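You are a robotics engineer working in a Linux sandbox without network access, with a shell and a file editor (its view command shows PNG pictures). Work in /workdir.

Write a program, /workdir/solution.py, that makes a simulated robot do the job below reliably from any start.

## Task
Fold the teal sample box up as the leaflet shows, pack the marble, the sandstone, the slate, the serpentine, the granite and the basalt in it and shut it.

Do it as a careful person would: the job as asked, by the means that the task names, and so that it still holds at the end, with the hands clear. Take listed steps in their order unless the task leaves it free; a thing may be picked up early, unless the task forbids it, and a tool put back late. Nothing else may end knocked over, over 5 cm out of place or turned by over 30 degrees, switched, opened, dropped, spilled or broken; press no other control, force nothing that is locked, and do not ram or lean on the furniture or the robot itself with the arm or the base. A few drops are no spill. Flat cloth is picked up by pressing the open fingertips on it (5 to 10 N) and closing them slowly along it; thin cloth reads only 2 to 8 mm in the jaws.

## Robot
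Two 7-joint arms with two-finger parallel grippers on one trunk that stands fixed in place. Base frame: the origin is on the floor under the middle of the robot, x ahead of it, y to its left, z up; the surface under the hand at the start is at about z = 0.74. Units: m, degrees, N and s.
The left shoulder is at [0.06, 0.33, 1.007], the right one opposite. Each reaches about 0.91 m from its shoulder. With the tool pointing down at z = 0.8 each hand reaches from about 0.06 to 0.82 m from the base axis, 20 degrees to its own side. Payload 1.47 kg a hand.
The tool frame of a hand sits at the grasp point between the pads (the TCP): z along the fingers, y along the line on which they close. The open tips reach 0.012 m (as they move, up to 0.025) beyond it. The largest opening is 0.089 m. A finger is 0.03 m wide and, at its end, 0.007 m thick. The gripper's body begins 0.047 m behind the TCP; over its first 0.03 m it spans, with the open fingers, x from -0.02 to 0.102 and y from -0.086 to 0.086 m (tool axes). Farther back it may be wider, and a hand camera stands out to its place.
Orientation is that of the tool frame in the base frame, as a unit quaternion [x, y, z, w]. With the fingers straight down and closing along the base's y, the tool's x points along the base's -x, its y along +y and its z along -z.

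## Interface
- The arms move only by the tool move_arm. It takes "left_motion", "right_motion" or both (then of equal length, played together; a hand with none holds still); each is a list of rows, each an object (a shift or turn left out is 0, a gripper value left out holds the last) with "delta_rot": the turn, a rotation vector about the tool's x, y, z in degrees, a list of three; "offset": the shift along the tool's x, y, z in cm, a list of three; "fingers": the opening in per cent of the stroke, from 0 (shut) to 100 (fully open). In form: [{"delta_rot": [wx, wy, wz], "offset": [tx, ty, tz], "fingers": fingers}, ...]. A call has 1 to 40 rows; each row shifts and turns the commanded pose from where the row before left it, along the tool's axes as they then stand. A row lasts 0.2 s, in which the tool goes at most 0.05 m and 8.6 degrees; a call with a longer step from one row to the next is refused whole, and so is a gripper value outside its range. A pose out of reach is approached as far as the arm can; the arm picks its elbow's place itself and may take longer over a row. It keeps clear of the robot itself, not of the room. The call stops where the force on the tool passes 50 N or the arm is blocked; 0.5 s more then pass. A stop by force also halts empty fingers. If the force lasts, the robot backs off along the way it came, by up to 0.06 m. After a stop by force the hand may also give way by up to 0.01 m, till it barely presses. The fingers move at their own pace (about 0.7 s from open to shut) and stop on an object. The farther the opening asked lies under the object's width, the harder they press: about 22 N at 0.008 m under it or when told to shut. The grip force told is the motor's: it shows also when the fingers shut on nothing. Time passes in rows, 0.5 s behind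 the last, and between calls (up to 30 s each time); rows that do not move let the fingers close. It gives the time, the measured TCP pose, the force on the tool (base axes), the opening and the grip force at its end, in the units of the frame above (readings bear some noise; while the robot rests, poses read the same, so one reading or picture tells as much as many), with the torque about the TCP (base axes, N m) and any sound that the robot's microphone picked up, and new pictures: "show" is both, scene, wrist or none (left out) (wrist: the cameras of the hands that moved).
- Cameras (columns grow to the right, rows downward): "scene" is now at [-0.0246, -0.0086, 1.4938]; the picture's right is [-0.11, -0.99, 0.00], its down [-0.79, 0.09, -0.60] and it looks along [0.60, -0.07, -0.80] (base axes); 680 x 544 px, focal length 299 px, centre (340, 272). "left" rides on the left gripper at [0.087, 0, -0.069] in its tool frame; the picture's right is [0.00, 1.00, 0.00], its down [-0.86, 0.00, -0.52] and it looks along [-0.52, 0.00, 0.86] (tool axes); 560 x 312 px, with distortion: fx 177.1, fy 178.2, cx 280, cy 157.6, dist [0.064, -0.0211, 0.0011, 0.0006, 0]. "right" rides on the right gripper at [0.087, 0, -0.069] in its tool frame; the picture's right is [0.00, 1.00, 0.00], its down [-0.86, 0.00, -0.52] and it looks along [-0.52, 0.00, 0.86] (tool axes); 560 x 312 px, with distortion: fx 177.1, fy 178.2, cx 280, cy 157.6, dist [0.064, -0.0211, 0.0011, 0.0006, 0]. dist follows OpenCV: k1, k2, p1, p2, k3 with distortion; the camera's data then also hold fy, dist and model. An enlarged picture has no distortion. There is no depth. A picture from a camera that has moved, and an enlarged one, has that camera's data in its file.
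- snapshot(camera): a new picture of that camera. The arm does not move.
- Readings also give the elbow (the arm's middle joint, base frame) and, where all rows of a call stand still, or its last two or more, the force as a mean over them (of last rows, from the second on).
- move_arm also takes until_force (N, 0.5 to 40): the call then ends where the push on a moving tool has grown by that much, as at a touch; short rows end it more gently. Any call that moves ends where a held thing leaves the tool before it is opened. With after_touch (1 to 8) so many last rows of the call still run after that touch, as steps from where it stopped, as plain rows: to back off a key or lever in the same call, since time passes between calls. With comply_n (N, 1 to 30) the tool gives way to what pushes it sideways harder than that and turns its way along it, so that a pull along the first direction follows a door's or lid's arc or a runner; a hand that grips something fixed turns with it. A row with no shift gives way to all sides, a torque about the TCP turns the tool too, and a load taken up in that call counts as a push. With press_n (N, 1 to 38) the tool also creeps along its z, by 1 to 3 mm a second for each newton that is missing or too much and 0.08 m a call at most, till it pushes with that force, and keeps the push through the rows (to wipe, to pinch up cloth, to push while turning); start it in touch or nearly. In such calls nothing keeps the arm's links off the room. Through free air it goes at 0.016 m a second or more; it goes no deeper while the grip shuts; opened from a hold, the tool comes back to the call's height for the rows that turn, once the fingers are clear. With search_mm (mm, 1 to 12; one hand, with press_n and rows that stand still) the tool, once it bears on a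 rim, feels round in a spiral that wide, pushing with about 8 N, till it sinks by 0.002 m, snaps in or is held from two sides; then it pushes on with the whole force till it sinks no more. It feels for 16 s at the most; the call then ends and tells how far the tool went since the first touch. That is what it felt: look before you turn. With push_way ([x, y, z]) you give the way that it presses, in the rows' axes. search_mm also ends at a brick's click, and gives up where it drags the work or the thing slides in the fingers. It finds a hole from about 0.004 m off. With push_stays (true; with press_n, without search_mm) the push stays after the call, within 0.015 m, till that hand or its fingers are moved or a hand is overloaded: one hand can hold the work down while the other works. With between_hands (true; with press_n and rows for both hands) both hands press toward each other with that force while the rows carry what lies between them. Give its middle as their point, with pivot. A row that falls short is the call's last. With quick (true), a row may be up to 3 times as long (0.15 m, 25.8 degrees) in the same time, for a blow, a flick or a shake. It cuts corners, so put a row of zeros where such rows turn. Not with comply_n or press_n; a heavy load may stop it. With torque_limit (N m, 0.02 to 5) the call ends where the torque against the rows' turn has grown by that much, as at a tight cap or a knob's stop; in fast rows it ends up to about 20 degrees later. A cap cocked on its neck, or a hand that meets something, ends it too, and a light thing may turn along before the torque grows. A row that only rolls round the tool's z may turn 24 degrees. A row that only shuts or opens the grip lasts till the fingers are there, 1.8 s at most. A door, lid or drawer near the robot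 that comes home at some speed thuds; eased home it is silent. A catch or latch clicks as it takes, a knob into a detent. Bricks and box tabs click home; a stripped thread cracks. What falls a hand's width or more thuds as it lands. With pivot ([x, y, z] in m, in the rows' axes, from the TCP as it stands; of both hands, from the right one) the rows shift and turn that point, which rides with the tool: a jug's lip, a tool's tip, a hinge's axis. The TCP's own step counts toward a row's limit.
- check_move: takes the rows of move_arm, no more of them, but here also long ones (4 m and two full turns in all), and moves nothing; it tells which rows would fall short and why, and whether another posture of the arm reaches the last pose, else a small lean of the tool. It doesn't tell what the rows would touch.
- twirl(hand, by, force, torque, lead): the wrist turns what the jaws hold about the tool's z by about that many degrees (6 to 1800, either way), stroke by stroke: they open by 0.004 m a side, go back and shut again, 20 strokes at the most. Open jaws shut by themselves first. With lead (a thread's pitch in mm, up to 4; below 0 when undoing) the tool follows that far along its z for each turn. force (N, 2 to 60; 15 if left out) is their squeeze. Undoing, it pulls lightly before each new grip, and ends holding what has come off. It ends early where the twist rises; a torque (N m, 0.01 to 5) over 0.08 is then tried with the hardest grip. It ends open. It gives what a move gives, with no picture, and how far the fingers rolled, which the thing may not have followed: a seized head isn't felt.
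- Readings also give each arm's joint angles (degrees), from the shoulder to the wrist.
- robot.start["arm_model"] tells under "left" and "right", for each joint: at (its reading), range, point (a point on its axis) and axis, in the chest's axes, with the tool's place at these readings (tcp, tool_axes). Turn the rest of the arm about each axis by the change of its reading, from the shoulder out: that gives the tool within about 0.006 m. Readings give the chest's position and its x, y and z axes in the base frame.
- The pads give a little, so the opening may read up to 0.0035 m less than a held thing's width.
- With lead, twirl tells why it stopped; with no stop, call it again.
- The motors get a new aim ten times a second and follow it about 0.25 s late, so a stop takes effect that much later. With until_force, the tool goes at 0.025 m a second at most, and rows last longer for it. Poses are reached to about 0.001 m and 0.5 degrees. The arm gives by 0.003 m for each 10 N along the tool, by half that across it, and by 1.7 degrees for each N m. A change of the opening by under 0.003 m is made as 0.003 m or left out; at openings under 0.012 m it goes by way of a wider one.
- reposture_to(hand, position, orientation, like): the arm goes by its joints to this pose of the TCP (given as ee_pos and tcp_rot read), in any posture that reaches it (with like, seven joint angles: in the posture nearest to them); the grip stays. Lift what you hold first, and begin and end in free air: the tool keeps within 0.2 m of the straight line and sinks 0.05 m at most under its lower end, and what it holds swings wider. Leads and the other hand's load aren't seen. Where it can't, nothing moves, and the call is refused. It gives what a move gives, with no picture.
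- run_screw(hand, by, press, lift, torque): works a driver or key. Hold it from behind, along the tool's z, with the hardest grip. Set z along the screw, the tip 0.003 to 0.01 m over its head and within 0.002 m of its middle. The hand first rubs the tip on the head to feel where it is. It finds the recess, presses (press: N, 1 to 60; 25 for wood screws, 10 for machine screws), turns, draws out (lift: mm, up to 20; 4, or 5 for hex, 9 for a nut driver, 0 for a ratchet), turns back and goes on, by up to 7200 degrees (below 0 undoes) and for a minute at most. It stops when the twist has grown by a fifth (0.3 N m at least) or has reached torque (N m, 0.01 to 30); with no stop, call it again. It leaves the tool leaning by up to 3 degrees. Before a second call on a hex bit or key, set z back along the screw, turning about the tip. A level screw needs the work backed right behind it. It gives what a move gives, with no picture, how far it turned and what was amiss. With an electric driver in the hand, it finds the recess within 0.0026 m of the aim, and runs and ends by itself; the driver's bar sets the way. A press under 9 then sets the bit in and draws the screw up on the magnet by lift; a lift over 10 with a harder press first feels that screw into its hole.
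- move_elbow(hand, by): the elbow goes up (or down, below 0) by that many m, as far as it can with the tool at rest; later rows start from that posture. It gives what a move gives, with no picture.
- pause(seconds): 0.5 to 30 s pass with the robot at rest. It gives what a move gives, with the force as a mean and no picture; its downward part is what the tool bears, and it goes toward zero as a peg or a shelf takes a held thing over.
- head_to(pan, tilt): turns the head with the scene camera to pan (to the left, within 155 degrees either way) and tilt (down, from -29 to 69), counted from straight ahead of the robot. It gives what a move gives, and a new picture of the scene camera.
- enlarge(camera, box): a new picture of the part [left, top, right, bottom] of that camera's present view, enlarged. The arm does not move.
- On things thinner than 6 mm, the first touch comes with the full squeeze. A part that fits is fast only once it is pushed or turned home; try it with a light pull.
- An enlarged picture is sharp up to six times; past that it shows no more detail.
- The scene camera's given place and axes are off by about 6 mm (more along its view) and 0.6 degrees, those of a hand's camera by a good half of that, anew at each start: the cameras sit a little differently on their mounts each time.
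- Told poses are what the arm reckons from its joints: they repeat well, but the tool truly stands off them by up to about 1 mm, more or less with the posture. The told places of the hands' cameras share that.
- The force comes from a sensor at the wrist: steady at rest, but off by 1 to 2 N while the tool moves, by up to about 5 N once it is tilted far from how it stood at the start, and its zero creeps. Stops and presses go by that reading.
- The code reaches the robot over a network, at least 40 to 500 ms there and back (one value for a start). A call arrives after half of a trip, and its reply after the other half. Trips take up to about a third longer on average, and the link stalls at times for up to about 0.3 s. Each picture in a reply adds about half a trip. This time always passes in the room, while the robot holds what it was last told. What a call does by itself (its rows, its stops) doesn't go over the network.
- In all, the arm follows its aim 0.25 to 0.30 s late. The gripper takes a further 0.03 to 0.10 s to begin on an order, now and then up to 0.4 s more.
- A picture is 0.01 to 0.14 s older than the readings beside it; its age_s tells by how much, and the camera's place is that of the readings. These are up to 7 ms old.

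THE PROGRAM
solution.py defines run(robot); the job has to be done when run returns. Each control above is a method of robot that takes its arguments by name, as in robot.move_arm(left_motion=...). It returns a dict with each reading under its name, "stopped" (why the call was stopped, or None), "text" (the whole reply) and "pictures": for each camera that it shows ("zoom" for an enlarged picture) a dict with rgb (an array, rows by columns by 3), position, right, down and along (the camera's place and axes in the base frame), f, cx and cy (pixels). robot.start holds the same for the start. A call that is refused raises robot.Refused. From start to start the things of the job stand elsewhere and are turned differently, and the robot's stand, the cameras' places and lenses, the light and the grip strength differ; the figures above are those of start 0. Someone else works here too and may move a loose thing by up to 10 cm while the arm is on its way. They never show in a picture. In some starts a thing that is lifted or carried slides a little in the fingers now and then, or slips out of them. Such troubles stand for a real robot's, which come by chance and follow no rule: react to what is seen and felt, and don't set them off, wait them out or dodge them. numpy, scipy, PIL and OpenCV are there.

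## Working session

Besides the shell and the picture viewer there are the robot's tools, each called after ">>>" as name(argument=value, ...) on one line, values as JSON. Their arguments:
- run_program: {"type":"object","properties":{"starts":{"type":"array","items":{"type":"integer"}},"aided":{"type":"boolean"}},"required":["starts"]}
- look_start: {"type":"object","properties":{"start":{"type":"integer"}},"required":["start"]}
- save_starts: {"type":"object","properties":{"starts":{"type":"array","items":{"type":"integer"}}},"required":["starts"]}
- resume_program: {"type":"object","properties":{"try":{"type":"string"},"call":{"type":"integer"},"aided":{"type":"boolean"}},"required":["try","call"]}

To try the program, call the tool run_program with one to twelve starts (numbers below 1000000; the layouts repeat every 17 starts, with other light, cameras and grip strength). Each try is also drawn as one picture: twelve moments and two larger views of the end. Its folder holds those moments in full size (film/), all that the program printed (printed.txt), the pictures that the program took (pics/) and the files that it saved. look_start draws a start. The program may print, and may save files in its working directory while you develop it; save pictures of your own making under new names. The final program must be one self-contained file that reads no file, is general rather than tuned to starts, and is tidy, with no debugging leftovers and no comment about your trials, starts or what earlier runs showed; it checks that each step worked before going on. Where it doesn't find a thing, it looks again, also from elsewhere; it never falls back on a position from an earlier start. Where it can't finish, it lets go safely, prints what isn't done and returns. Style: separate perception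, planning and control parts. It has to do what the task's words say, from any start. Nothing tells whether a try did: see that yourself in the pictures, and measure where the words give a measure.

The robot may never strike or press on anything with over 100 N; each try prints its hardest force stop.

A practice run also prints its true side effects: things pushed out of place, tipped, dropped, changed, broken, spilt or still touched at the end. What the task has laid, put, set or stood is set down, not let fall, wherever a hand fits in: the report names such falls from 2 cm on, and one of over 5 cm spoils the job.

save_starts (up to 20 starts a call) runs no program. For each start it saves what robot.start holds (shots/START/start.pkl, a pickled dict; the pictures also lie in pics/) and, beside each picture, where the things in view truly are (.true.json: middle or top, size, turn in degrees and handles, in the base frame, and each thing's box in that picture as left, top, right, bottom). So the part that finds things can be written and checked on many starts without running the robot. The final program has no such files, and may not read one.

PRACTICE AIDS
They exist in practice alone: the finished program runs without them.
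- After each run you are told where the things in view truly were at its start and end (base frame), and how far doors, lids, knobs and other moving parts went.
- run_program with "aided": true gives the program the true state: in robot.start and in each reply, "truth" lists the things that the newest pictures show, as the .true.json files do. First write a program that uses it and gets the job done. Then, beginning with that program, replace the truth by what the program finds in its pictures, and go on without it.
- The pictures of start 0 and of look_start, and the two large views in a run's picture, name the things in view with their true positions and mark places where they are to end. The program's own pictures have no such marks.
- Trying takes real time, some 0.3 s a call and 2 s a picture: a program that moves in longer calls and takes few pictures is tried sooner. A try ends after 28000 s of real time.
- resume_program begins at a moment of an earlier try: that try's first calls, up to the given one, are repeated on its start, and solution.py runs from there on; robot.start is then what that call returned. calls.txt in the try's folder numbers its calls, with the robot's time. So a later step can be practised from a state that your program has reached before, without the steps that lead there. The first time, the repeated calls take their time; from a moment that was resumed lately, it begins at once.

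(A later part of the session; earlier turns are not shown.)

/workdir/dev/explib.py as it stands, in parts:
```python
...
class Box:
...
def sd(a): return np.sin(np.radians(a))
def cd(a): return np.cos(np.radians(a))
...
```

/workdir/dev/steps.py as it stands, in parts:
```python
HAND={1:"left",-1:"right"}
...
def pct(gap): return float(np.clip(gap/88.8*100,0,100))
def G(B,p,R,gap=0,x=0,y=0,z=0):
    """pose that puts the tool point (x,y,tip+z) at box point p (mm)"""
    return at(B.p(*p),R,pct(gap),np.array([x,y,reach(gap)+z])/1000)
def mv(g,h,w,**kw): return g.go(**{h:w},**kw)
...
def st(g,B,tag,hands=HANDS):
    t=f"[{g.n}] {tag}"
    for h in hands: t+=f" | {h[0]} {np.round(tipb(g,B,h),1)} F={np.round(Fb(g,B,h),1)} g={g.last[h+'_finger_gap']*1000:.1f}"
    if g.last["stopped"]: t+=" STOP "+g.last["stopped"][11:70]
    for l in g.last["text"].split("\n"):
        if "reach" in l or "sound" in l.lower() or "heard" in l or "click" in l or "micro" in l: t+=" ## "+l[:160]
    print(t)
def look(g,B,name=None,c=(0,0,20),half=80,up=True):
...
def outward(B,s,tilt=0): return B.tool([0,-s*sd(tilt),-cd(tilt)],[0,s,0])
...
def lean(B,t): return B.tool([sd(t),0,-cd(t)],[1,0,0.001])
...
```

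```bash
cd /workdir && cat dev/steps.py; echo ------; cat dev/e9.py; echo -----; cat dev/e10.py; cat dev/pr.sh
```

```text
HAND={1:"left",-1:"right"}
def reach(gap): return -29.3+np.sqrt(3025-(gap/2-9)**2)
def pct(gap): return float(np.clip(gap/88.8*100,0,100))
def G(B,p,R,gap=0,x=0,y=0,z=0):
    """pose that puts the tool point (x,y,tip+z) at box point p (mm)"""
    return at(B.p(*p),R,pct(gap),np.array([x,y,reach(gap)+z])/1000)
def mv(g,h,w,**kw): return g.go(**{h:w},**kw)
def Fb(g,B,h): return B.R.inv().apply(g.force(h))
def tipb(g,B,h,x=0,y=0): return B.inv(tip(g,h,np.array([x,y,reach(g.last[h+"_finger_gap"]*1000)])/1000))
def st(g,B,tag,hands=HANDS):
    t=f"[{g.n}] {tag}"
    for h in hands: t+=f" | {h[0]} {np.round(tipb(g,B,h),1)} F={np.round(Fb(g,B,h),1)} g={g.last[h+'_finger_gap']*1000:.1f}"
    if g.last["stopped"]: t+=" STOP "+g.last["stopped"][11:70]
    for l in g.last["text"].split("\n"):
        if "reach" in l or "sound" in l.lower() or "heard" in l or "click" in l or "micro" in l: t+=" ## "+l[:160]
    print(t)
def look(g,B,name=None,c=(0,0,20),half=80,up=True):
    r=g.zoom(B.p(*c),half,name); T=things(r)
    if g.verbose: print("   T:",angles(r).replace("right ","R").replace("left ","L").replace("front ","f").replace("back ","b").replace("; "," ").replace("wall top","top").replace("inner wall","inner").replace("lid wing","wing"))
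    for k in getattr(g,"watch",()):
        x=T.get("teal sample box "+k)
        if x: print("      ",k,np.round(B.inv(np.array(x["centre"]))),"pivot",np.round(B.inv(np.array(x["pivot"]))))
    b=T.get("teal sample box")
    if up and b and b["tilt"]<3:
        B.o[:2]=b["centre"][:2]
        yaw=B.R.as_euler("xyz",degrees=True)[2]
        B.R=Rot.from_euler("z",np.clip(yaw,b["yaw"]+89.5,b["yaw"]+90.5),degrees=True)
    return T
def outward(B,s,tilt=0): return B.tool([0,-s*sd(tilt),-cd(tilt)],[0,s,0])
def nudge(g,h,d,n,rows=5,**kw):
    R=g.pose(h)[1]; o=(R.inv().apply(d)*100/rows).tolist()
    g.last=g.r.move_arm(**{h+"_motion":[{"offset":o}]*rows+[{}]*n},**kw); g.n+=1; g.sync(h)
def hold_at(g,B,s,u,v,n=22,R=None):
    h=HAND[s]; R=outward(B,s,12) if R is None else R
    mv(g,h,[G(B,(u,v,80),R),G(B,(u,v,20),R),G(B,(u,v,9),R)])
    hold(g,h,n,[0,0,-1],rows=8); st(g,B,"hold",[h])
    F=g.force(h)*[1,1,0]
    nudge(g,h,F*0.0005,2,press_n=n,push_stays=True,push_way=R.inv().apply([0,0,-1]).tolist()); st(g,B,"relief",[h])
def bite(g,B,h,d,n):
    way=g.pose(h)[1].inv().apply(d).tolist()
    nudge(g,h,np.zeros(3),2,press_n=n,push_way=way,push_stays=True); st(g,B,"press",[h])
    return way
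def lift(g,B,h,w=90):
    t=tipb(g,B,h); p,R=g.pose(h); g.sync(h); mv(g,h,[(p+[0,0,(w-t[2])/1000],R,None)]); g.sync(h)
def side(g,B,s,u=0,top=140,waits=(0,)):
    h=HAND[s]; R=outward(B,s)
    def P(v,w): return G(B,(u,s*v,w),R,x=-15.5)
    a0,w0=edge_lift(g,B,h,R,(u,s*161.5),(0,s),50,36); d=a0-1; print("a0,w0",a0,w0)
    def A(th,r=40): return P(111.5+d+r*cd(th)+1.5*sd(th),w0+1.5+r*sd(th)-1.5*cd(th))
    path=[P(166.5+d,w0+1.5)]+[P(111.5+d+51*cd(th)+1.5*sd(th),w0+1.5+(50*sd(th)-50*sd(14))*0.96) for th in range(14,91,4)]
    mv(g,h,path,step=0.006); st(g,B,"90",[h])
    for wait in waits:
        mv(g,h,[A(th) for th in range(100,top+1,5)],step=0.004); st(g,B,"over")
        if wait: g.r.pause(seconds=wait)
        if len(waits)>1: look(g,B)
        mv(g,h,[A(th,41) for th in range(top-10,89,-10)]+[P(140,42)],step=0.008)
        if len(waits)>1: look(g,B)
    mv(g,h,[P(140,80)])
def ear(g,B,s,e,gap_end=14,w=8,wait=2.5):
    """e=-1 front, +1 back"""
    h=HAND[s]; R=B.tool([0,0,-1],[1,0,0]); uh=-64 if e<0 else 63
    def P(a,b,gap,w=w): return G(B,(uh-e*b,s*(111.5-(a-gap/2)),w),R,gap)
    mv(g,h,[P(-42,-45,0,80),P(-42,-45,0,24)]); mv(g,h,[P(-32,-45,0,22),P(-28,-45,0)],step=0.005)
    path=[]
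    for psi in range(0,91,10):
        ca,cb=45*sd(psi)-1.5*cd(psi),-45*cd(psi)-1.5*sd(psi)
        k=np.clip((psi-20)/40,0,1)
        a=ca-(13.5*(1-k)+7*k); b=cb-(8*(1-k)+15.5*k)
        path.append(P(a,b,max(0,a+16)))
    mv(g,h,path,step=0.005); st(g,B,"ear90",[h])
    mv(g,h,[P(42,-6,56),P(39,5,52),P(35,14,42),P(28,21,32)],step=0.004); st(g,B,"ear135",[h])
    mv(g,h,[P(21,26,22.5),P(gap_end-1.5,30,gap_end),P(gap_end-1.5,30,gap_end)],step=0.003); st(g,B,"pinch",[h])
    g.r.pause(seconds=wait); look(g,B)
    mv(g,h,[P(28,21,36),P(39,5,54),P(42,-15,56),P(42,-25,56),P(42,-25,56,85)],step=0.01)

def edge_lift(g,B,h,R,edge,out,radius,top,n=11):
    edge=np.array(edge,float); out=np.array(out,float); xs=-15.5*np.sign(R.apply([1,0,0])@B.d(*out,0))
    def P(a,w): return G(B,(*(edge+a*out),w),R,x=xs)
    mv(g,h,[P(6,80),P(6,12)]); mv(g,h,[P(6,4)],step=0.004)
    mv(g,h,[P(6,-4)],until_force=3,step=0.002); w0=tipb(g,B,h)[2]; st(g,B,"table",[h])
    mv(g,h,[P(3,w0-0.3)],step=0.002)
    way=bite(g,B,h,-B.d(*out,0),n); a0=(tipb(g,B,h,xs)[:2]-edge)@out
    g.cmd[h]=P(a0,w0)[:2]
    hs=[0.7,1.4,2.1,2.8,3.6,4.6,6]+list(np.arange(8,radius*sd(top),2.6))
    mv(g,h,[P(a0-radius+np.sqrt(radius**2-z*z),w0+z) for z in hs],press_n=n,push_way=way); st(g,B,"arc",[h])
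    g.sync(h); g.cmd[h]=(g.cmd[h][0]-B.d(*out,0)*0.004,g.cmd[h][1])
    mv(g,h,[P(a0+8,tipb(g,B,h)[2])],step=0.005); g.sync(h)
    return a0,w0
def front(g,B,s=-1,v=35):
    h=HAND[s]; R=B.tool([0,0,-1],[1,0,0])
    mv(g,h,[G(B,(-195,s*40,90),R)])
    a0,w0=edge_lift(g,B,h,R,(-173.5,s*15),(-1,0),106,36,n=8); print(a0,w0)
    R=outward(B,s)
    def P(a,w,gap=0): return G(B,(a-gap/2,s*v,w),R,gap)     # a: pad face of the inner finger
    mv(g,h,[P(-200,70)])
    look(g,B,"f41",c=(-80,0,40))
    path=[P(-196,6)]+[P(-66.5-13.5-107*cd(th)-1.5*sd(th),6+(107*sd(th)-107*sd(14))) for th in range(14,91,4)]
    mv(g,h,path[:11],step=0.008); st(g,B,"50",[h])
    look(g,B,"f50",c=(-80,0,40))
    mv(g,h,path[11:],step=0.008); st(g,B,"up",[h])
    look(g,B,"f90",c=(-80,0,40))
SHUT=np.array([(7,0),(-7,0),(13.5,8),(-13.5,8)])
def inner_pt(phi,r):
    a1=min(90,phi-min(12,phi/2)); n=np.array([-cd(phi),sd(phi)])
    return np.array([-66.5+7.5*sd(a1)+r*sd(phi),52+7.5*cd(a1)+r*cd(phi)])+1.5*n,n
def roll1(g,B,s=-1,v=0,stops=(75,105,135,160,180),leave=False):
    h=HAND[s]; R=outward(B,s)
    def A(phi):
        c,n=inner_pt(phi,30+6*min(1,phi/90)); c=c+n*(SHUT@-n).max()-[2*np.clip((phi-50)/40,0,1),0]
        return G(B,(c[0],s*v,c[1]),R)
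    for p0,p1 in zip((0,)+stops,stops):
        mv(g,h,[A(phi) for phi in range(p0+5,p1+1,5)],step=0.004); st(g,B,f"roll{p1}"); look(g,B,f"r{p1}",up=False)
    if not leave: return
    g.r.pause(seconds=2)
    mv(g,h,[A(phi) for phi in range(stops[-1]-15,30,-15)]+[G(B,(-80,s*v,115),R),G(B,(-130,s*v,115),R)],step=0.015); look(g,B,"r1",c=(-40,0,40))
def tongs(B,s,v,O,I):
    O=np.array(O,float); I=np.array(I,float); d=I-O; gap=np.hypot(*d); d/=gap; c=(O+I)/2
    return G(B,(c[0],s*v,c[1]),B.tool([d[1],0,-d[0]],[0,s,0]),gap)
def unroll(g,B,s=-1,v=0):
    h=HAND[s]; R=outward(B,s)
    mv(g,h,[G(B,(u,s*v,w),R) for u,w in ((-30,30),(-26,50),(-32,70),(-50,95),(-70,115))],step=0.012); look(g,B,"r1",c=(-40,0,40))
def roll2(g,B,s=-1,v=0):
    h=HAND[s]
    def T(I,tau,gap): return tongs(B,s,v,np.array(I)-gap*np.array([cd(tau),sd(tau)]),I)
    mv(g,h,[T((-95,115),40,56),T((-78,84),40,56)])
    mv(g,h,[T((-68,74),40,56),T((-50,70),36,56),T((-34,64),28,56)],step=0.005,ang=4); st(g,B,"up",[h]); look(g,B,"r2",c=(-40,0,40),up=False)
    def A(phi):
        I,n=inner_pt(phi,np.interp(phi,[90,160],[35,38])); I=I-n*np.interp(phi,[90,150],[2,4])
        tau=np.interp(phi,[90,130],[22,0]); return T(I,tau,(I[0]+np.interp(phi,[90,140],[76,69]))/cd(tau))
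    for p0,p1 in ((85,120),(120,155)):
        mv(g,h,[A(phi) for phi in range(p0+5,p1+1,5)],step=0.004,ang=4); st(g,B,f"tongs{p1}",[h]); look(g,B,f"t{p1}",c=(-40,0,40),up=False)
    R=outward(B,s)
    for c,gap in ((-58,16),(-60,8),(-62,0)):
        mv(g,h,[G(B,(c,s*v,15),R,20)[:2]+(pct(gap),)]*3,step=0.003); st(g,B,f"pinch{gap}",[h]); look(g,B,up=False)
    Image.fromarray(g.r.snapshot(camera=h)["pictures"][h]["rgb"]).save("cam.png")
def lean(B,t): return B.tool([sd(t),0,-cd(t)],[1,0,0.001])
def grip_side(g,B,s,u=0,t=0,w=18):
    h=HAND[s]; R=lean(B,t)
    def P(v,d,gap): return G(B,(u-d*sd(t),s*v,w+d*cd(t)),R,gap)
    mv(g,h,[P(116,70,50),P(116,40,50)]); mv(g,h,[P(116,0,50)],step=0.015)
    mv(g,h,[P(113.5,0,24),P(111.5,0,12),P(111.5,0,0),P(111.5,0,0)],step=0.003); st(g,B,"grip",[h])
def pitch(g,B,h,pose,u,angs,rise=1.0):
    """turn about the table line at u; angle > 0 lifts the back"""
    p,R=pose; c=B.p(u,0,0); path=[]
    for a in angs:
        Q=Rot.from_rotvec(B.d(0,-1,0)*np.radians(a))
        path.append((c+Q.apply(p-c)+[0,0,rise*0.001*min(1,abs(a)/10)],Q*R,None))
    mv(g,h,path,step=0.02,ang=5)
def regrip(g,B,s,u=0,w=18,t=0):
    h=HAND[s]; R=lean(B,t)
    def P(v,gap): return G(B,(u,s*v,w),R,gap)
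    mv(g,h,[(None,None,pct(14))]*2); mv(g,h,[P(111.5,14)],step=0.01); mv(g,h,[P(111.5,0),P(111.5,0),P(111.5,0)],step=0.003); st(g,B,"regrip",[h])
def raise_front(g,B,s=-1,v=20,t0=24):
    h=HAND[s]; R=outward(B,s)
    def P(a,w,gap=0): return G(B,(a-gap/2,s*v,w),R,gap)     # a: pad face of the inner finger
    mv(g,h,[P(-192,120),P(-192,25)])
    path=[P(-66.5-13.5-107*cd(th)-1.5*sd(th),107*sd(th)-19) for th in range(t0,91,4)]
    mv(g,h,path[:8],step=0.008); mv(g,h,path[8:],step=0.008); st(g,B,"up",[h])
------
def main(g):
    B=Box([0.529,-0.088],6.4)
    g.go(left=[(None,None,0)],right=[(None,None,0)])
    rep(g,"right",*G(B,(0,-175,150),outward(B,-1))[:2])
    rep(g,"left",*G(B,(0,60,150),outward(B,1,12))[:2])
    hold_at(g,B,1,0,45); side(g,B,-1,top=155,waits=(5,)); look(g,B,"s1")
    lift(g,B,"left"); mv(g,"left",[G(B,(0,180,90),outward(B,1))])
    hold_at(g,B,-1,0,-45); side(g,B,1,top=155,waits=(5,)); look(g,B,"s2")
    ear(g,B,1,-1,gap_end=18); look(g,B,"e1")
    lift(g,B,"right"); mv(g,"right",[G(B,(-60,-170,90),outward(B,-1))])
    grip_side(g,B,1,u=0,t=-10); look(g,B); ear(g,B,-1,-1,gap_end=18); look(g,B,"e2")
-----
def main(g):
    B=Box([0.535,-0.093],6.4)
    g.r.pause(seconds=2); g.cmd["right"]=G(B,(-46,5,16),outward(B,-1))[:2]
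    unroll(g,B,v=-5); roll2(g,B,v=-5)
#!/bin/bash
d=$(ls -d /workdir/runs/* | tail -1); [ -n "$2" ] && d=$(ls -d /workdir/runs/$2* | tail -1)
n=$(wc -c < $d/printed.txt); m=$((n-2400)); [ "$1" = all ] && m=$n
[ $m -gt 0 ] && head -c $m $d/printed.txt | sed -e 's/STOP row.*asked.*/STOP/; s/STOP row.*by as muc.*/STOP/; s/  */ /g; s/\[ /[/g' | cut -c1-220
```

View /workdir/v/leaf.png

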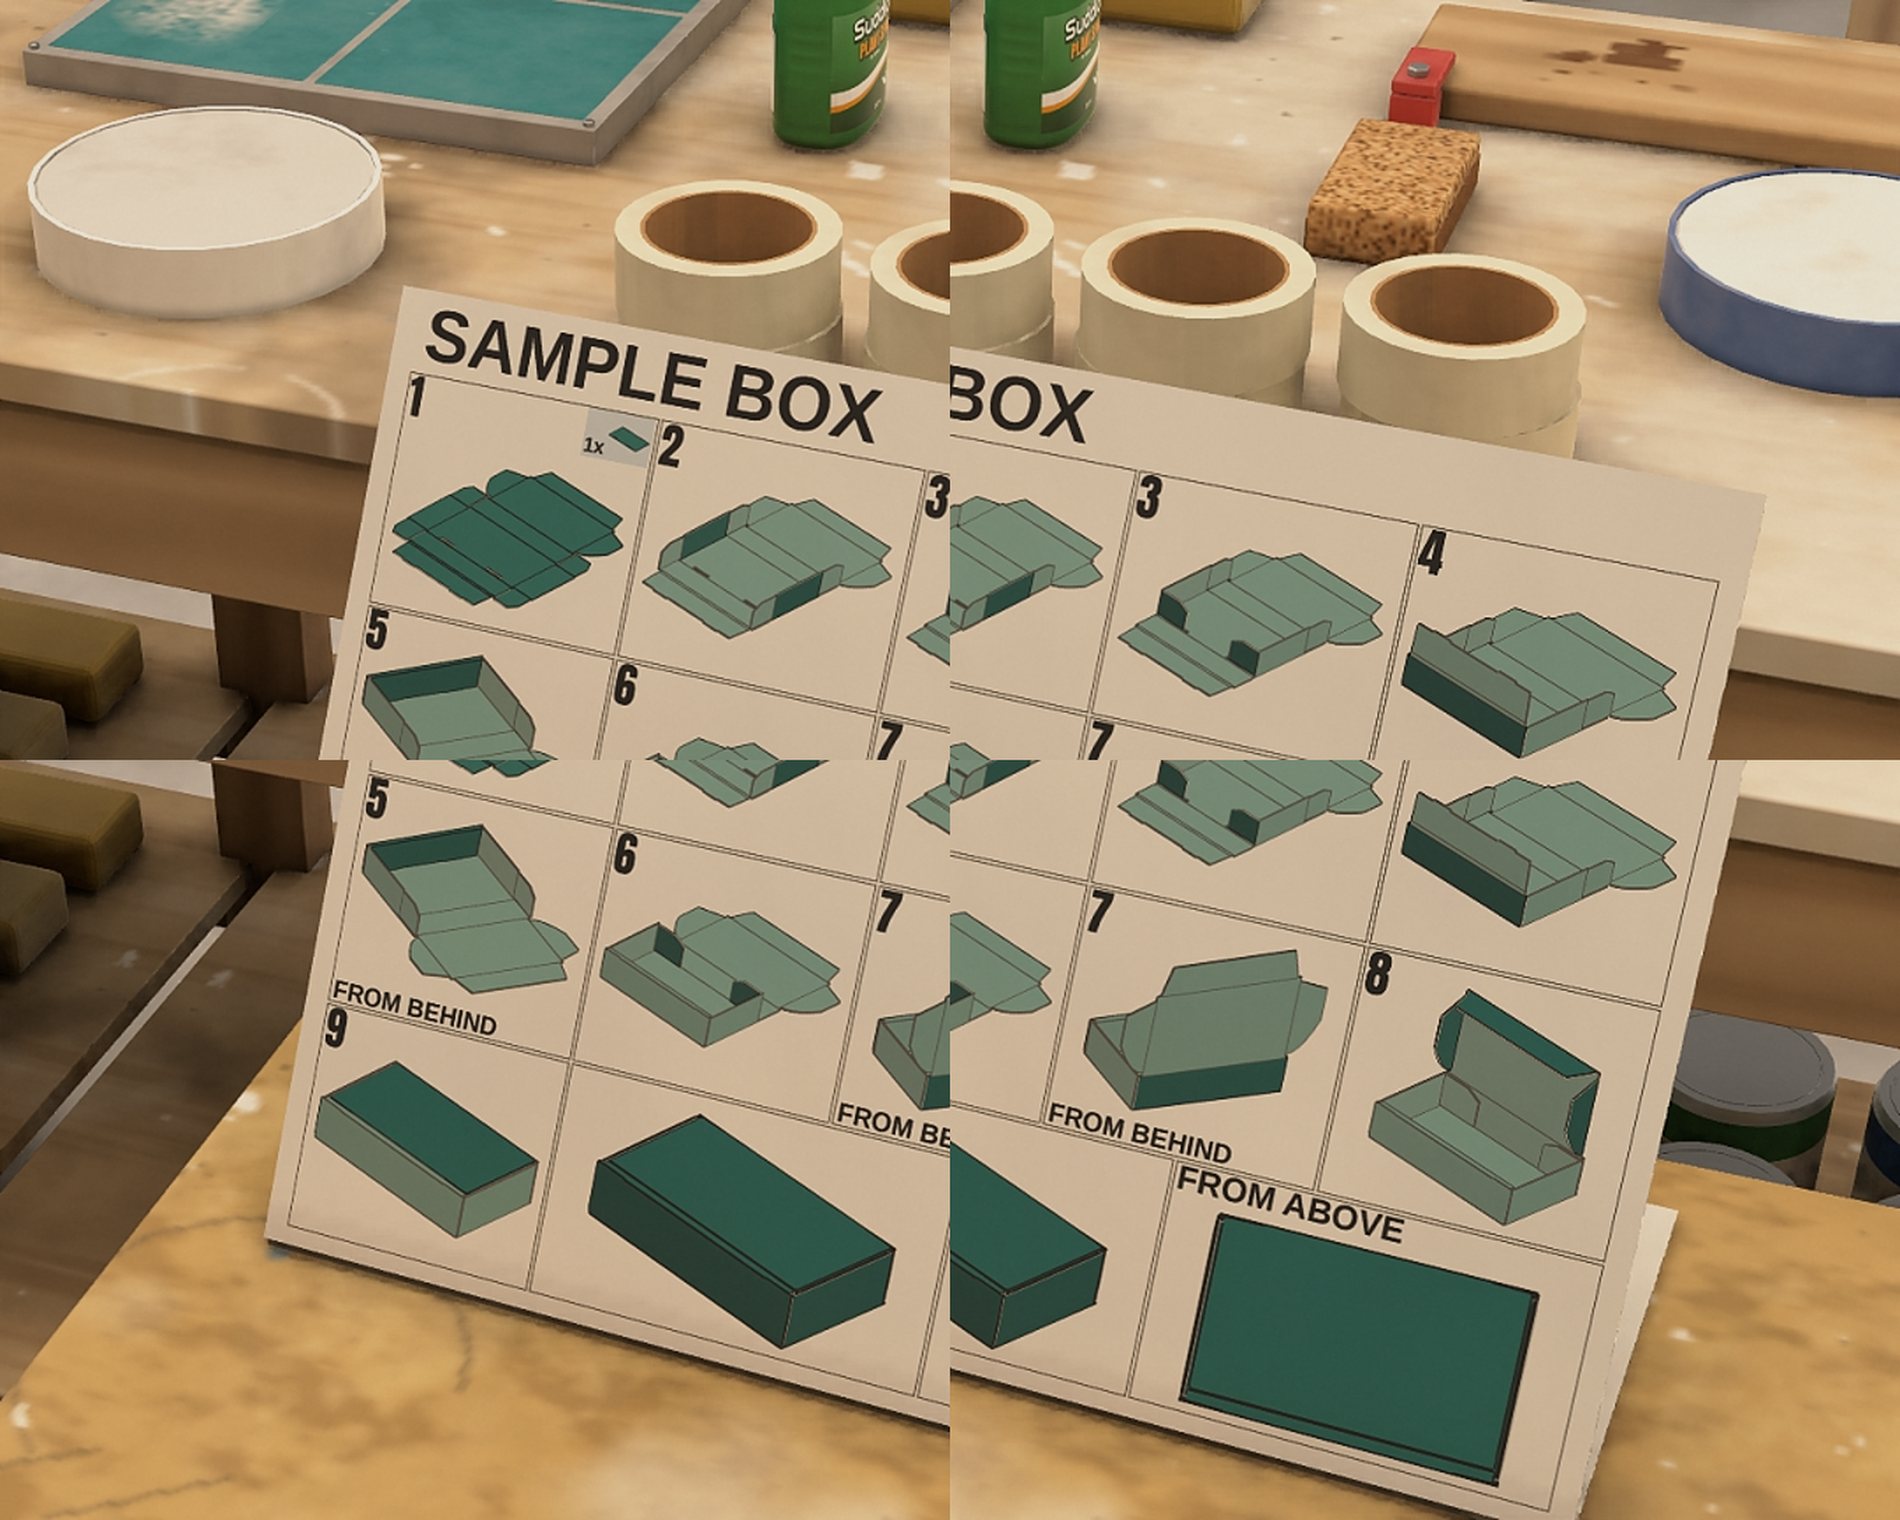

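```bash
cd /workdir && ls runs/031_start0 runs/031_start0/pics; tail -25 runs/031_start0/calls.txt | cut -c1-200; cat runs/031_start0/printed.txt | cut -c1-260; python3 -c "
import json
t=json.load(open('shots/0/pics/000_scene.true.json'))
t=t if isinstance(t,list) else t.get('things',t)
for x in t: print(x)
" | cut -c1-420
```

```text
runs/031_start0:
calls.txt
cam.png
film
film.png
pics
printed.txt
r1.png
r2.png
solution.py
t120.png
t155.png

runs/031_start0/pics:
119_zoom.json
119_zoom.png
122_scene.json
122_scene.png
123_zoom.json
123_zoom.png
126_zoom.json
126_zoom.png
128_zoom.json
128_zoom.png
131_zoom.json
131_zoom.png
133_zoom.json
133_zoom.png
135_zoom.json
135_zoom.png
137_zoom.json
137_zoom.png
138_right.json
138_right.png
83 202.8 s enlarge
84 205.2 s move_arm
85 205.5 s enlarge
86 207.8 s move_arm
87 208.2 s enlarge
88 210.2 s move_arm
89 210.6 s enlarge
90 213.6 s pause
91 216.8 s move_arm
92 217.2 s snapshot
93 217.7 s enlarge
94 220.5 s move_arm
95 224.4 s move_arm
96 224.8 s enlarge
97 228.0 s move_arm
98 228.3 s enlarge
99 231.0 s move_arm
100 231.3 s enlarge
101 233.1 s move_arm
102 233.4 s enlarge
103 235.0 s move_arm
104 235.3 s enlarge
105 237.0 s move_arm
106 237.3 s enlarge
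107 237.8 s snapshot
   T: Lside=89.9 Lbear=-12.4 inner=32.7 top=56.0 Lfear=89.3 fwall=52.2 bwall=0.0 Lwing=0.1 box=[0.535, -0.093, 0.741] -84.0 tilt 0
[5] up | r [-60.    5.4  51.1] F=[-0.6 -0.8  0. ] g=55.9
   T: inner=35.3 top=64.3 Lside=89.8 fwall=63.5 Lbear=-12.4 Lfear=89.3 bwall=0.0 Rside=85.8 box=[0.535, -0.093, 0.741] -83.0 tilt 0
[7] tongs120 | r [-51.7   5.6  35.3] F=[-3.6 -2.7  6.3] g=54.8
   T: inner=49.3 top=57.0 fwall=72.6 Lside=89.9 Lbear=-12.4 Lfear=89.3 Rfear=88.2 bwall=-0.0 box=[0.537, -0.093, 0.741] -83.0 tilt 0
[9] tongs155 | r [-52.1   5.9  29.9] F=[ 1.6 -2.6 15.9] g=54.4
   T: inner=55.0 top=59.2 fwall=73.8 Lside=89.9 Lbear=-12.4 Lfear=89.3 bwall=-0.1 Rside=87.5 box=[0.537, -0.093, 0.742] -83.0 tilt 0
[11] pinch16 | r [-52.4   5.8  27.8] F=[ 3.2 -2.7 14.7] g=54.0
   T: inner=57.2 top=59.3 fwall=73.8 Lside=89.9 Lbear=-12.4 Lfear=89.3 bwall=-0.1 Rside=88.3 box=[0.537, -0.093, 0.742] -83.0 tilt 0
[13] pinch8 | r [-54.4   6.   27. ] F=[ 3.6 -2.2 12.8] g=54.0
   T: inner=57.6 top=60.0 fwall=73.5 Lside=90.0 Lbear=-12.4 Lfear=89.3 bwall=-0.1 Rside=88.9 box=[0.535, -0.093, 0.742] -84.0 tilt 0
[15] pinch0 | r [-55.9   6.2  26.5] F=[ 5.4 -1.5 11.7] g=54.0
   T: inner=57.6 top=60.6 fwall=73.0 Lside=89.9 Lbear=-12.4 Lfear=89.3 bwall=-0.0 Rside=89.3 box=[0.534, -0.093, 0.741] -84.0 tilt 0
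{'name': 'teal sample box', 'centre': [0.529, -0.088, 0.741], 'size': [0.223, 0.133, 0.003], 'yaw': -84.0, 'tilt': 0, 'foot_top_z': [0.74, 0.743], 'box': [308, 252, 389, 299]}
{'name': 'marble', 'centre': [0.521, 0.16, 0.75], 'size': [0.055, 0.04, 0.02], 'yaw': -40.0, 'tilt': 0, 'foot_top_z': [0.74, 0.76], 'box': [255, 272, 278, 294]}
{'name': 'teal sample box inside', 'top': [0.531, -0.088, 0.743], 'size': [0.196, 0.096], 'yaw': -84.0}
{'name': 'sandstone', 'centre': [0.584, -0.371, 0.75], 'size': [0.055, 0.04, 0.02], 'yaw': -15.0, 'tilt': 0, 'foot_top_z': [0.74, 0.76], 'box': [425, 243, 439, 260]}
{'name': 'slate', 'centre': [0.697, -0.277, 0.75], 'size': [0.055, 0.04, 0.02], 'yaw': 101.0, 'tilt': 0, 'foot_top_z': [0.74, 0.76], 'box': [386, 222, 406, 237]}
{'name': 'serpentine', 'centre': [0.545, 0.295, 0.75], 'size': [0.055, 0.04, 0.02], 'yaw': 49.0, 'tilt': 0, 'foot_top_z': [0.74, 0.76], 'box': [210, 270, 233, 291]}
{'name': 'granite', 'centre': [0.441, 0.14, 0.75], 'size': [0.055, 0.04, 0.02], 'yaw': 69.0, 'tilt': 0, 'foot_top_z': [0.74, 0.76], 'box': [260, 296, 284, 314]}
{'name': 'basalt', 'centre': [0.435, -0.288, 0.75], 'size': [0.055, 0.04, 0.02], 'yaw': -105.0, 'tilt': 0, 'foot_top_z': [0.74, 0.76], 'box': [409, 284, 430, 300]}
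{'name': 'teal sample box left front ear', 'centre': [0.422, 0.038, 0.741], 'handles': [[0.401, 0.025, 0.741]], 'moves': 'turns', 'axis': [-0.11, 0.99, 0.0], 'pivot': [0.451, 0.042, 0.741], 'now': -0.0, 'shut_open': [90.0, 0.0], 'box': [299, 298, 318, 319]}
{'name': 'teal sample box left side', 'centre': [0.514, 0.048, 0.741], 'moves': 'turns', 'axis': [0.99, 0.11, 0.0], 'pivot': [0.517, 0.023, 0.741], 'now': 0.0, 'shut_open': [90.0, 0.0], 'box': [293, 265, 315, 302]}
{'name': 'teal sample box right side', 'centre': [0.545, -0.224, 0.741], 'moves': 'turns', 'axis': [-0.99, -0.11, 0.0], 'pivot': [0.542, -0.199, 0.741], 'now': 0.0, 'shut_open': [90.0, 0.0], 'box': [376, 250, 404, 284]}
{'name': 'teal sample box right back ear', 'centre': [0.636, -0.214, 0.741], 'handles': [[0.657, -0.207, 0.741]], 'moves': 'turns', 'axis': [0.11, -0.99, 0.0], 'pivot': [0.608, -0.218, 0.741], 'now': 0.0, 'shut_open': [90.0, 0.0], 'box': [372, 238, 390, 253]}
{'name': 'teal sample box right front ear', 'centre': [0.453, -0.234, 0.741], 'handles': [[0.43, -0.233, 0.741]], 'moves': 'turns', 'axis': [-0.11, 0.99, 0.0], 'pivot': [0.482, -0.232, 0.741], 'now': -0.0, 'shut_open': [90.0, 0.0], 'box': [389, 281, 408, 301]}
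{'name': 'teal sample box left back ear', 'centre': [0.605, 0.059, 0.741], 'handles': [[0.628, 0.051, 0.741]], 'moves': 'turns', 'axis': [0.11, -0.99, 0.0], 'pivot': [0.577, 0.056, 0.741], 'now': 0.0, 'shut_open': [90.0, 0.0], 'box': [292, 252, 308, 268]}
{'name': 'teal sample box front wall', 'centre': [0.438, -0.098, 0.741], 'moves': 'turns', 'axis': [-0.11, 0.99, 0.0], 'pivot': [0.463, -0.095, 0.741], 'now': -0.0, 'shut_open': [90.0, 0.0], 'box': [316, 285, 395, 315]}
{'name': 'teal sample box wall top', 'centre': [0.409, -0.102, 0.741], 'moves': 'turns', 'axis': [-0.11, 0.99, 0.0], 'pivot': [0.413, -0.101, 0.741], 'now': -0.0, 'shut_open': [90.0, 0.0], 'box': [320, 299, 394, 316]}
```

```bash
cd /workdir && python3 dev/mont.py 2 runs/031_start0/r1.png runs/031_start0/r2.png runs/031_start0/t155.png runs/031_start0/cam.png; cat runs/028_start0/printed.txt | cut -c1-260; cat dev/mont.py
```

```text
[3] regrip | l [ 38.2 111.1  18.3] F=[-0.3  0.2  2.7] g=2.9
   T: Lside=89.8 Lbear=-12.4 Lfear=93.3 bwall=0.0 Lwing=0.1 fwall=23.5 lid=-0.0 top=1.2 box=[0.535, -0.093, 0.741] -84.0 tilt 0
[8] up | r [-85.9   5.1  88.7] F=[-2.  -1.2  0.9] g=0.0
[9] roll75 | l [ 39.7 112.6  18.4] F=[3.5 0.6 2.2] g=3.2 | r [-28.8   5.7  70.4] F=[-3.8 -1.1  3.3] g=0.0
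   T: inner=12.8 Lside=89.8 top=53.3 Lbear=-12.4 fwall=91.2 Lfear=108.8 Rfear=100.5 bwall=0.0 box=[0.539, -0.093, 0.741] -82.0 tilt 0
[11] roll105 | l [ 39.7 112.6  18.4] F=[4.  0.1 1.4] g=3.2 | r [-24.1   6.1  54.2] F=[-5.7 -1.3 12.1] g=0.0
   T: inner=30.8 Lside=89.8 top=63.6 Lbear=-12.4 fwall=91.1 Lfear=107.7 Rfear=99.9 bwall=0.0 box=[0.539, -0.093, 0.741] -82.0 tilt 0
[13] roll135 | l [ 38.  111.7  18.2] F=[ 1.7 -0.2  1.4] g=3.2 | r [-27.3   5.9  36.1] F=[0.6 0.4 5.2] g=0.0
   T: inner=46.5 top=79.8 Lside=89.7 fwall=90.3 Lbear=-12.4 Lfear=94.4 Rfear=93.3 Rside=88.2 box=[0.536, -0.094, 0.741] -83.0 tilt 0
[15] roll160 | l [ 37.5 111.6  18.2] F=[-1.9 -0.1  4.1] g=3.2 | r [-32.4   5.6  28.8] F=[3.7 0.6 6.3] g=0.0
   T: inner=45.2 top=95.8 Lside=89.8 fwall=88.3 Lbear=-12.4 Lfear=89.6 Rfear=89.9 Rside=89.8 box=[0.535, -0.094, 0.741] -83.0 tilt 0
[17] roll180 | l [ 36.8 111.7  18.1] F=[-3.4 -0.5  4.7] g=2.9 | r [-38.4   6.4  24.5] F=[5.3 0.3 8. ] g=0.0
   T: inner=59.8 top=97.5 fwall=88.8 Lside=90.0 Lbear=-12.4 Lfear=89.5 Rfear=89.5 Rside=90.0 box=[0.533, -0.094, 0.741] -84.0 tilt 0
import sys
from PIL import Image, ImageDraw
fs=sys.argv[2:]; cols=int(sys.argv[1]); w=min(680,1500//cols); h=int(w*0.8)
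W=Image.new('RGB',(cols*w,((len(fs)+cols-1)//cols)*h))
for i,f in enumerate(fs):
    im=Image.open(f).convert('RGB'); im.thumbnail((w,h),Image.LANCZOS); ImageDraw.Draw(im).text((3,3),f.split('/')[-1],fill=(255,0,0)); W.paste(im,((i%cols)*w,(i//cols)*h))
W.save('/workdir/v/m.png')
```

View /workdir/v/m.png

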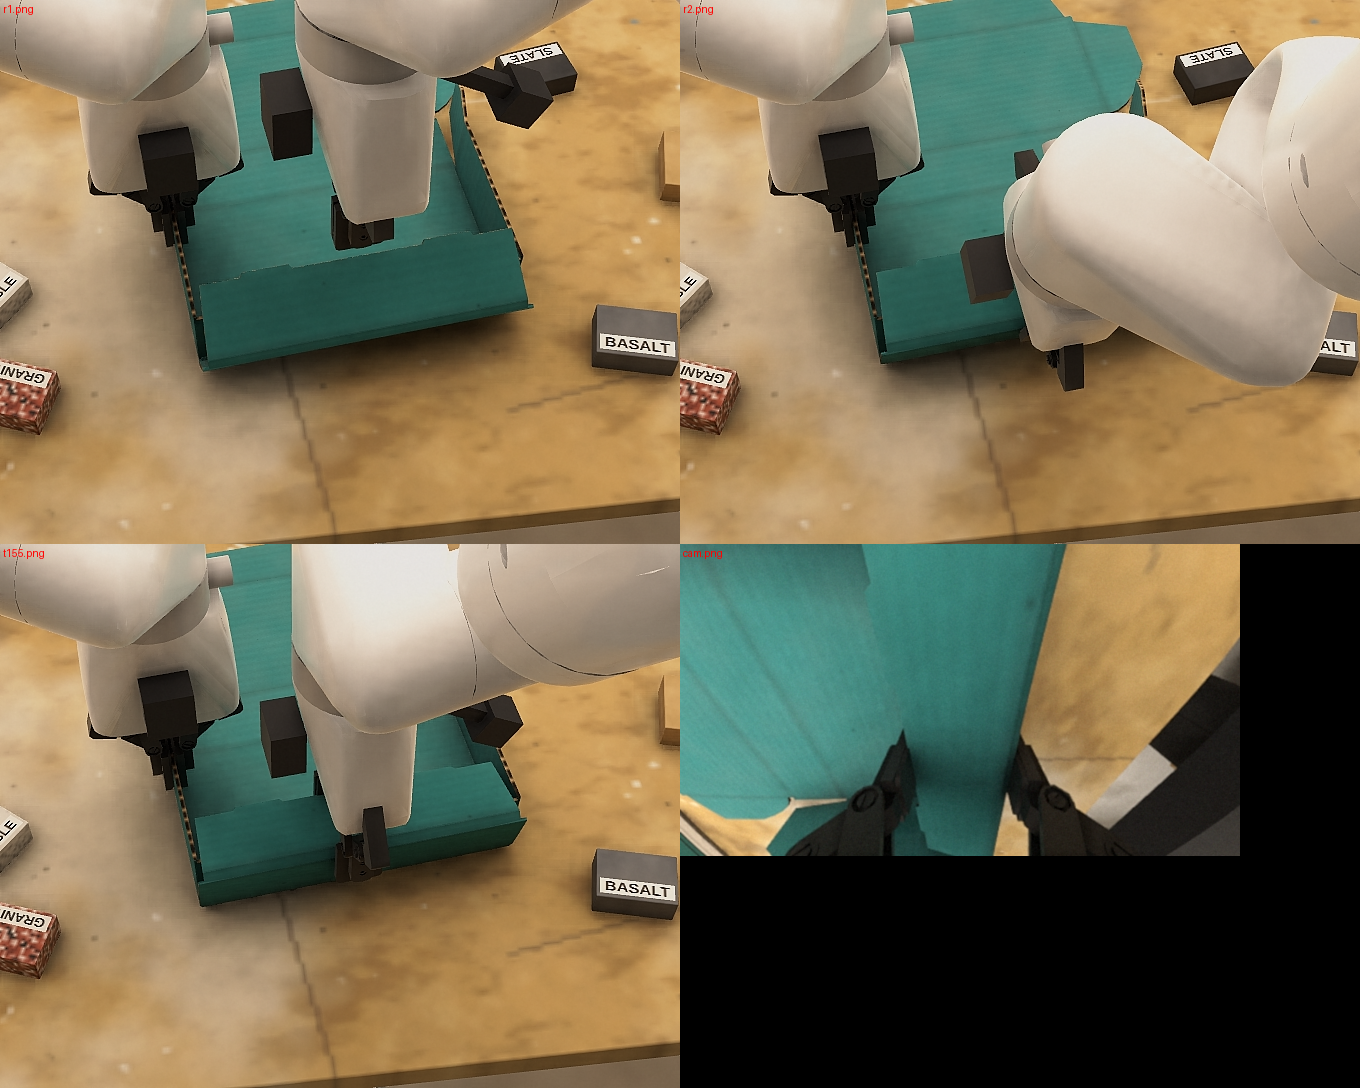

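```bash
cd /workdir && cat >> dev/steps.py <<'E'
def pinch_front(g,B,s,v,tilt=15,w=16):
    h=HAND[s]; R=outward(B,s,tilt)
    def P(c,d,gap,f=None): return G(B,(c,s*(v+d*sd(tilt)),w+d*cd(tilt)),R,gap)[:2]+(pct(gap if f is None else f),)
    mv(g,h,[P(-55,70,46),P(-55,40,46)]); mv(g,h,[P(-55,0,46)],step=0.015); st(g,B,"down")
    for c,gap,f in ((-56,28,28),(-59,18,18),(-62,12,8),(-62.5,10,0)):
        mv(g,h,[P(c,0,gap,f)]*3,step=0.003); st(g,B,f"pinch{f}"); look(g,B,up=False)
E
cat > dev/e10.py <<'E'
def main(g):
    B=Box([0.534,-0.094],6.4)
    g.r.pause(seconds=1)
    mv(g,"left",[G(B,(38,111.5,18),lean(B,0),14)]*3+[G(B,(38,111.5,85),lean(B,0),14)]); st(g,B,"free"); look(g,B,"a")
    mv(g,"left",[G(B,(-55,125,95),outward(B,1,20),46)])
    pinch_front(g,B,1,86,20); look(g,B,"b")
    print(g.last["text"])
E
cat dev/explib.py dev/kin.py dev/steps.py dev/e10.py > solution.py
python3 -c "
import json
t=json.load(open('shots/0/pics/000_scene.true.json'))
t=t if isinstance(t,list) else t.get('things',t)
for x in t[16:]: print(x)
" | cut -c1-420
```

```text
(no output)
```

>>> resume_program(try="028_start0", call=89, aided=true)

```text
start 0: the program ran to its end; ended at 237 s after 16 calls; force stops 0; side effects: samplebox front is still touched; samplebox inner is still touched; samplebox left side is still touched; picture: runs/032_start0/film.png
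truly, at the start (base frame, m): teal sample box middle [0.529, -0.088, 0.741], turned -84.0 degrees; marble middle [0.521, 0.16, 0.75], turned -40.0 degrees; teal sample box inside top [0.531, -0.088, 0.743], turned -84.0 degrees; sandstone middle [0.584, -0.371, 0.75], turned -15.0 degrees; slate middle [0.697, -0.277, 0.75], turned 101.0 degrees; serpentine middle [0.545, 0.295, 0.75], turned 49.0 degrees; granite middle [0.441, 0.14, 0.75], turned 69.0 degrees; basalt middle [0.435, -0.288, 0.75], turned -105.0 degrees; teal sample box left front ear middle [0.422, 0.038, 0.741], turned to -0.0 degrees (shut 90.0, open 0.0); teal sample box left side middle [0.514, 0.048, 0.741], turned to 0.0 degrees (shut 90.0, open 0.0); teal sample box right side middle [0.545, -0.224, 0.741], turned to 0.0 degrees (shut 90.0, open 0.0); teal sample box right back ear middle [0.636, -0.214, 0.741], turned to 0.0 degrees (shut 90.0, open 0.0); teal sample box right front ear middle [0.453, -0.234, 0.741], turned to -0.0 degrees (shut 90.0, open 0.0); teal sample box left back ear middle [0.605, 0.059, 0.741], turned to 0.0 degrees (shut 90.0, open 0.0); teal sample box front wall middle [0.438, -0.098, 0.741], turned to -0.0 degrees (shut 90.0, open 0.0); teal sample box wall top middle [0.409, -0.102, 0.741], turned to -0.0 degrees (shut 90.0, open 0.0)
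truly, at the end (base frame, m): teal sample box middle [0.503, -0.107, 0.741], turned -84.0 degrees; marble middle [0.521, 0.16, 0.75], turned -40.0 degrees; teal sample box inside top [0.505, -0.107, 0.743], turned -84.0 degrees; sandstone middle [0.584, -0.371, 0.75], turned -15.0 degrees; serpentine middle [0.545, 0.295, 0.75], turned 49.0 degrees; granite middle [0.441, 0.14, 0.75], turned 69.0 degrees; basalt middle [0.435, -0.288, 0.75], turned -105.0 degrees; teal sample box left front ear middle [0.434, -0.031, 0.768], turned to 93.2 degrees (shut 90.0, open 0.0); teal sample box inner wall middle [0.463, -0.112, 0.776], turned to 46.6 degrees (shut 90.0, open 0.0); teal sample box wall top middle [0.441, -0.114, 0.793], turned to 85.6 degrees (shut 90.0, open 0.0); teal sample box front wall middle [0.437, -0.114, 0.767], turned to 90.5 degrees (shut 90.0, open 0.0); teal sample box left side middle [0.492, 0.004, 0.767], turned to 88.9 degrees (shut 90.0, open 0.0); teal sample box back wall middle [0.595, -0.098, 0.742], turned to 0.0 degrees (shut 90.0, open 0.0); teal sample box right side middle [0.515, -0.219, 0.767], turned to 89.0 degrees (shut 90.0, open 0.0); teal sample box left back ear middle [0.582, 0.02, 0.767], turned to -12.4 degrees (shut 90.0, open 0.0); teal sample box right back ear middle [0.606, -0.215, 0.767], turned to -12.3 degrees (shut 90.0, open 0.0)
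truly, parts that move: teal sample box left front ear turns from 90 (shut) to 0 (open) degrees: -0 at the start, -0 to 93.4 on the way, 93.2 at the end; teal sample box left side turns from 90 (shut) to 0 (open) degrees: 0 at the start, 0 to 91.2 on the way, 88.9 at the end; teal sample box right side turns from 90 (shut) to 0 (open) degrees: 0 at the start, 0 to 90 on the way, 89 at the end; teal sample box right back ear turns from 90 (shut) to 0 (open) degrees: 0 at the start, -12.4 to 0 on the way, -12.3 at the end; teal sample box right front ear turns from 90 (shut) to 0 (open) degrees: -0 at the start, -0 to -0 on the way, -0 at the end; teal sample box left back ear turns from 90 (shut) to 0 (open) degrees: 0 at the start, -12.4 to 0 on the way, -12.4 at the end; teal sample box front wall turns from 90 (shut) to 0 (open) degrees: -0 at the start, -0 to 90.5 on the way, 90.5 at the end; teal sample box wall top turns from 90 (shut) to 0 (open) degrees: -0 at the start, -0 to 97.5 on the way, 85.6 at the end
[1] free | l [ 39.4 111.9  84.5] F=[-0.4  0.6  0.3] g=13.9 | r [-44.6   6.2  17.4] F=[ 0.6 -0.8  2.9] g=0.0
   T: inner=48.7 top=88.5 fwall=87.5 Lbear=-12.4 Lfear=89.5 Lside=89.6 bwall=0.0 Rside=89.6 Lwing=0.1 box=[0.508, -0.096, 0.741] -84.0 tilt 0
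[6] down | l [-52.8  84.2  24.1] F=[-2.6  0.1 12.7] g=53.6 | r [-18.9   5.5  17.2] F=[ 0.9 -0.3  0.6] g=0.0
[7] pinch28 | l [-55.8  84.   22. ] F=[-4.  -1.1  8.9] g=48.0 | r [-18.8   5.5  17. ] F=[1.1 0.5 1.4] g=0.0
   T: Lfear=93.2 inner=46.6 top=85.7 Lside=89.0 fwall=90.5 bwall=0.0 Rside=89.0 Lbear=-12.4 Rbear=-12.4 box=[0.504, -0.107, 0.741] -84.0 tilt 0
[9] pinch18 | l [-56.8  84.2  21.9] F=[-1.3 -2.2  6.9] g=46.0 | r [-18.8   5.4  17. ] F=[0.9 0.6 1.4] g=0.0
   T: Lfear=93.2 inner=46.6 top=85.7 Lside=88.9 fwall=90.5 bwall=0.0 Rside=89.0 Lbear=-12.4 Rbear=-12.4 box=[0.504, -0.107, 0.741] -84.0 tilt 0
[11] pinch8 | l [-59.4  84.4  22.1] F=[-1.8  0.2  9.2] g=41.5 | r [-18.7   5.4  17. ] F=[1.1 0.2 1.5] g=0.0
   T: Lfear=93.2 inner=46.6 top=85.6 fwall=90.5 Lside=88.9 bwall=0.0 Rside=89.0 Lbear=-12.4 Rbear=-12.4 box=[0.503, -0.107, 0.742] -84.0 tilt 0
[13] pinch0 | l [-59.6  84.4  22.2] F=[-0.9 -0.3  8.6] g=41.3 | r [-18.7   5.4  17. ] F=[ 1.1 -0.   1.4] g=0.0
   T: Lfear=93.2 inner=46.6 top=85.6 fwall=90.5 Lside=88.9 bwall=0.0 Rside=89.0 Lbear=-12.4 Rbear=-12.3 box=[0.503, -0.107, 0.742] -84.0 tilt 0
   T: Lfear=93.2 inner=46.6 top=85.6 fwall=90.5 Lside=88.9 bwall=0.0 Rside=89.0 Lbear=-12.4 Rbear=-12.3 box=[0.503, -0.107, 0.742] -84.0 tilt 0
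t: 235.7
left_ee_pos: [0.4382, -0.0104, 0.7851]
left_tcp_rot: [0.657, 0.733, -0.113, 0.135]
left_contact_force: [-0.9, -0.4, 8.6]
left_mean force: [-0.95, -0.45, 8.53]
left_ft_torque: [0.1, -0.12, -0.06]
left_finger_gap: 0.0413
left_gripper_force: 8.2
left_joint angles: [40.0, 18.9, 1.0, 130.6, 41.6, 19.5, 99.0]
left_elbow: [0.17, 0.2359, 1.267]
right_ee_pos: [0.4888, -0.0928, 0.782]
right_tcp_rot: [0.748, -0.664, -0.001, -0.001]
right_contact_force: [1.1, 0.1, 1.4]
right_mean force: [1.08, 0.23, 1.39]
right_ft_torque: [0.08, 0.01, 0.0]
right_finger_gap: 0.0
right_gripper_force: 18.3
right_joint angles: [16.2, 21.1, 12.8, 123.9, -7.5, 35.6, 117.4]
right_elbow: [0.204, -0.276, 1.2619]
left joints allow a turn about the tool's z of: [350.0, -80.0]
chest position: [-0.0002, 0.0001, 1.0072]
chest axes: [[1.0, 0.0, 0.0001], [0.0, 1.0, 0.0], [-0.0001, 0.0, 1.0]]
head pan, tilt: [-6.4, 52.8]
```

```bash
cd /workdir && python3 dev/mont.py 2 runs/032_start0/a.png runs/032_start0/b.png; ls runs/032_start0/film; python3 -c "
import json
for k in (0,1,2):
  t=json.load(open(f'shots/{k}/pics/000_scene.true.json'))
  print(type(t), len(t))
import glob
print(glob.glob('shots/0/pics/*'))
"
```

```text
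00_210s.png
01_210s.png
02_216s.png
03_216s.png
04_216s.png
05_216s.png
06_229s.png
07_229s.png
08_229s.png
09_229s.png
10_237s.png
11_237s.png
<class 'dict'> 2
<class 'dict'> 2
<class 'dict'> 2
['shots/0/pics/000_scene.png', 'shots/0/pics/000_left.json', 'shots/0/pics/000_left.png', 'shots/0/pics/000_scene.json', 'shots/0/pics/000_scene.true.json', 'shots/0/pics/000_right.true.json', 'shots/0/pics/000_right.png', 'shots/0/pics/000_left.true.json', 'shots/0/pics/000_right.json']
```

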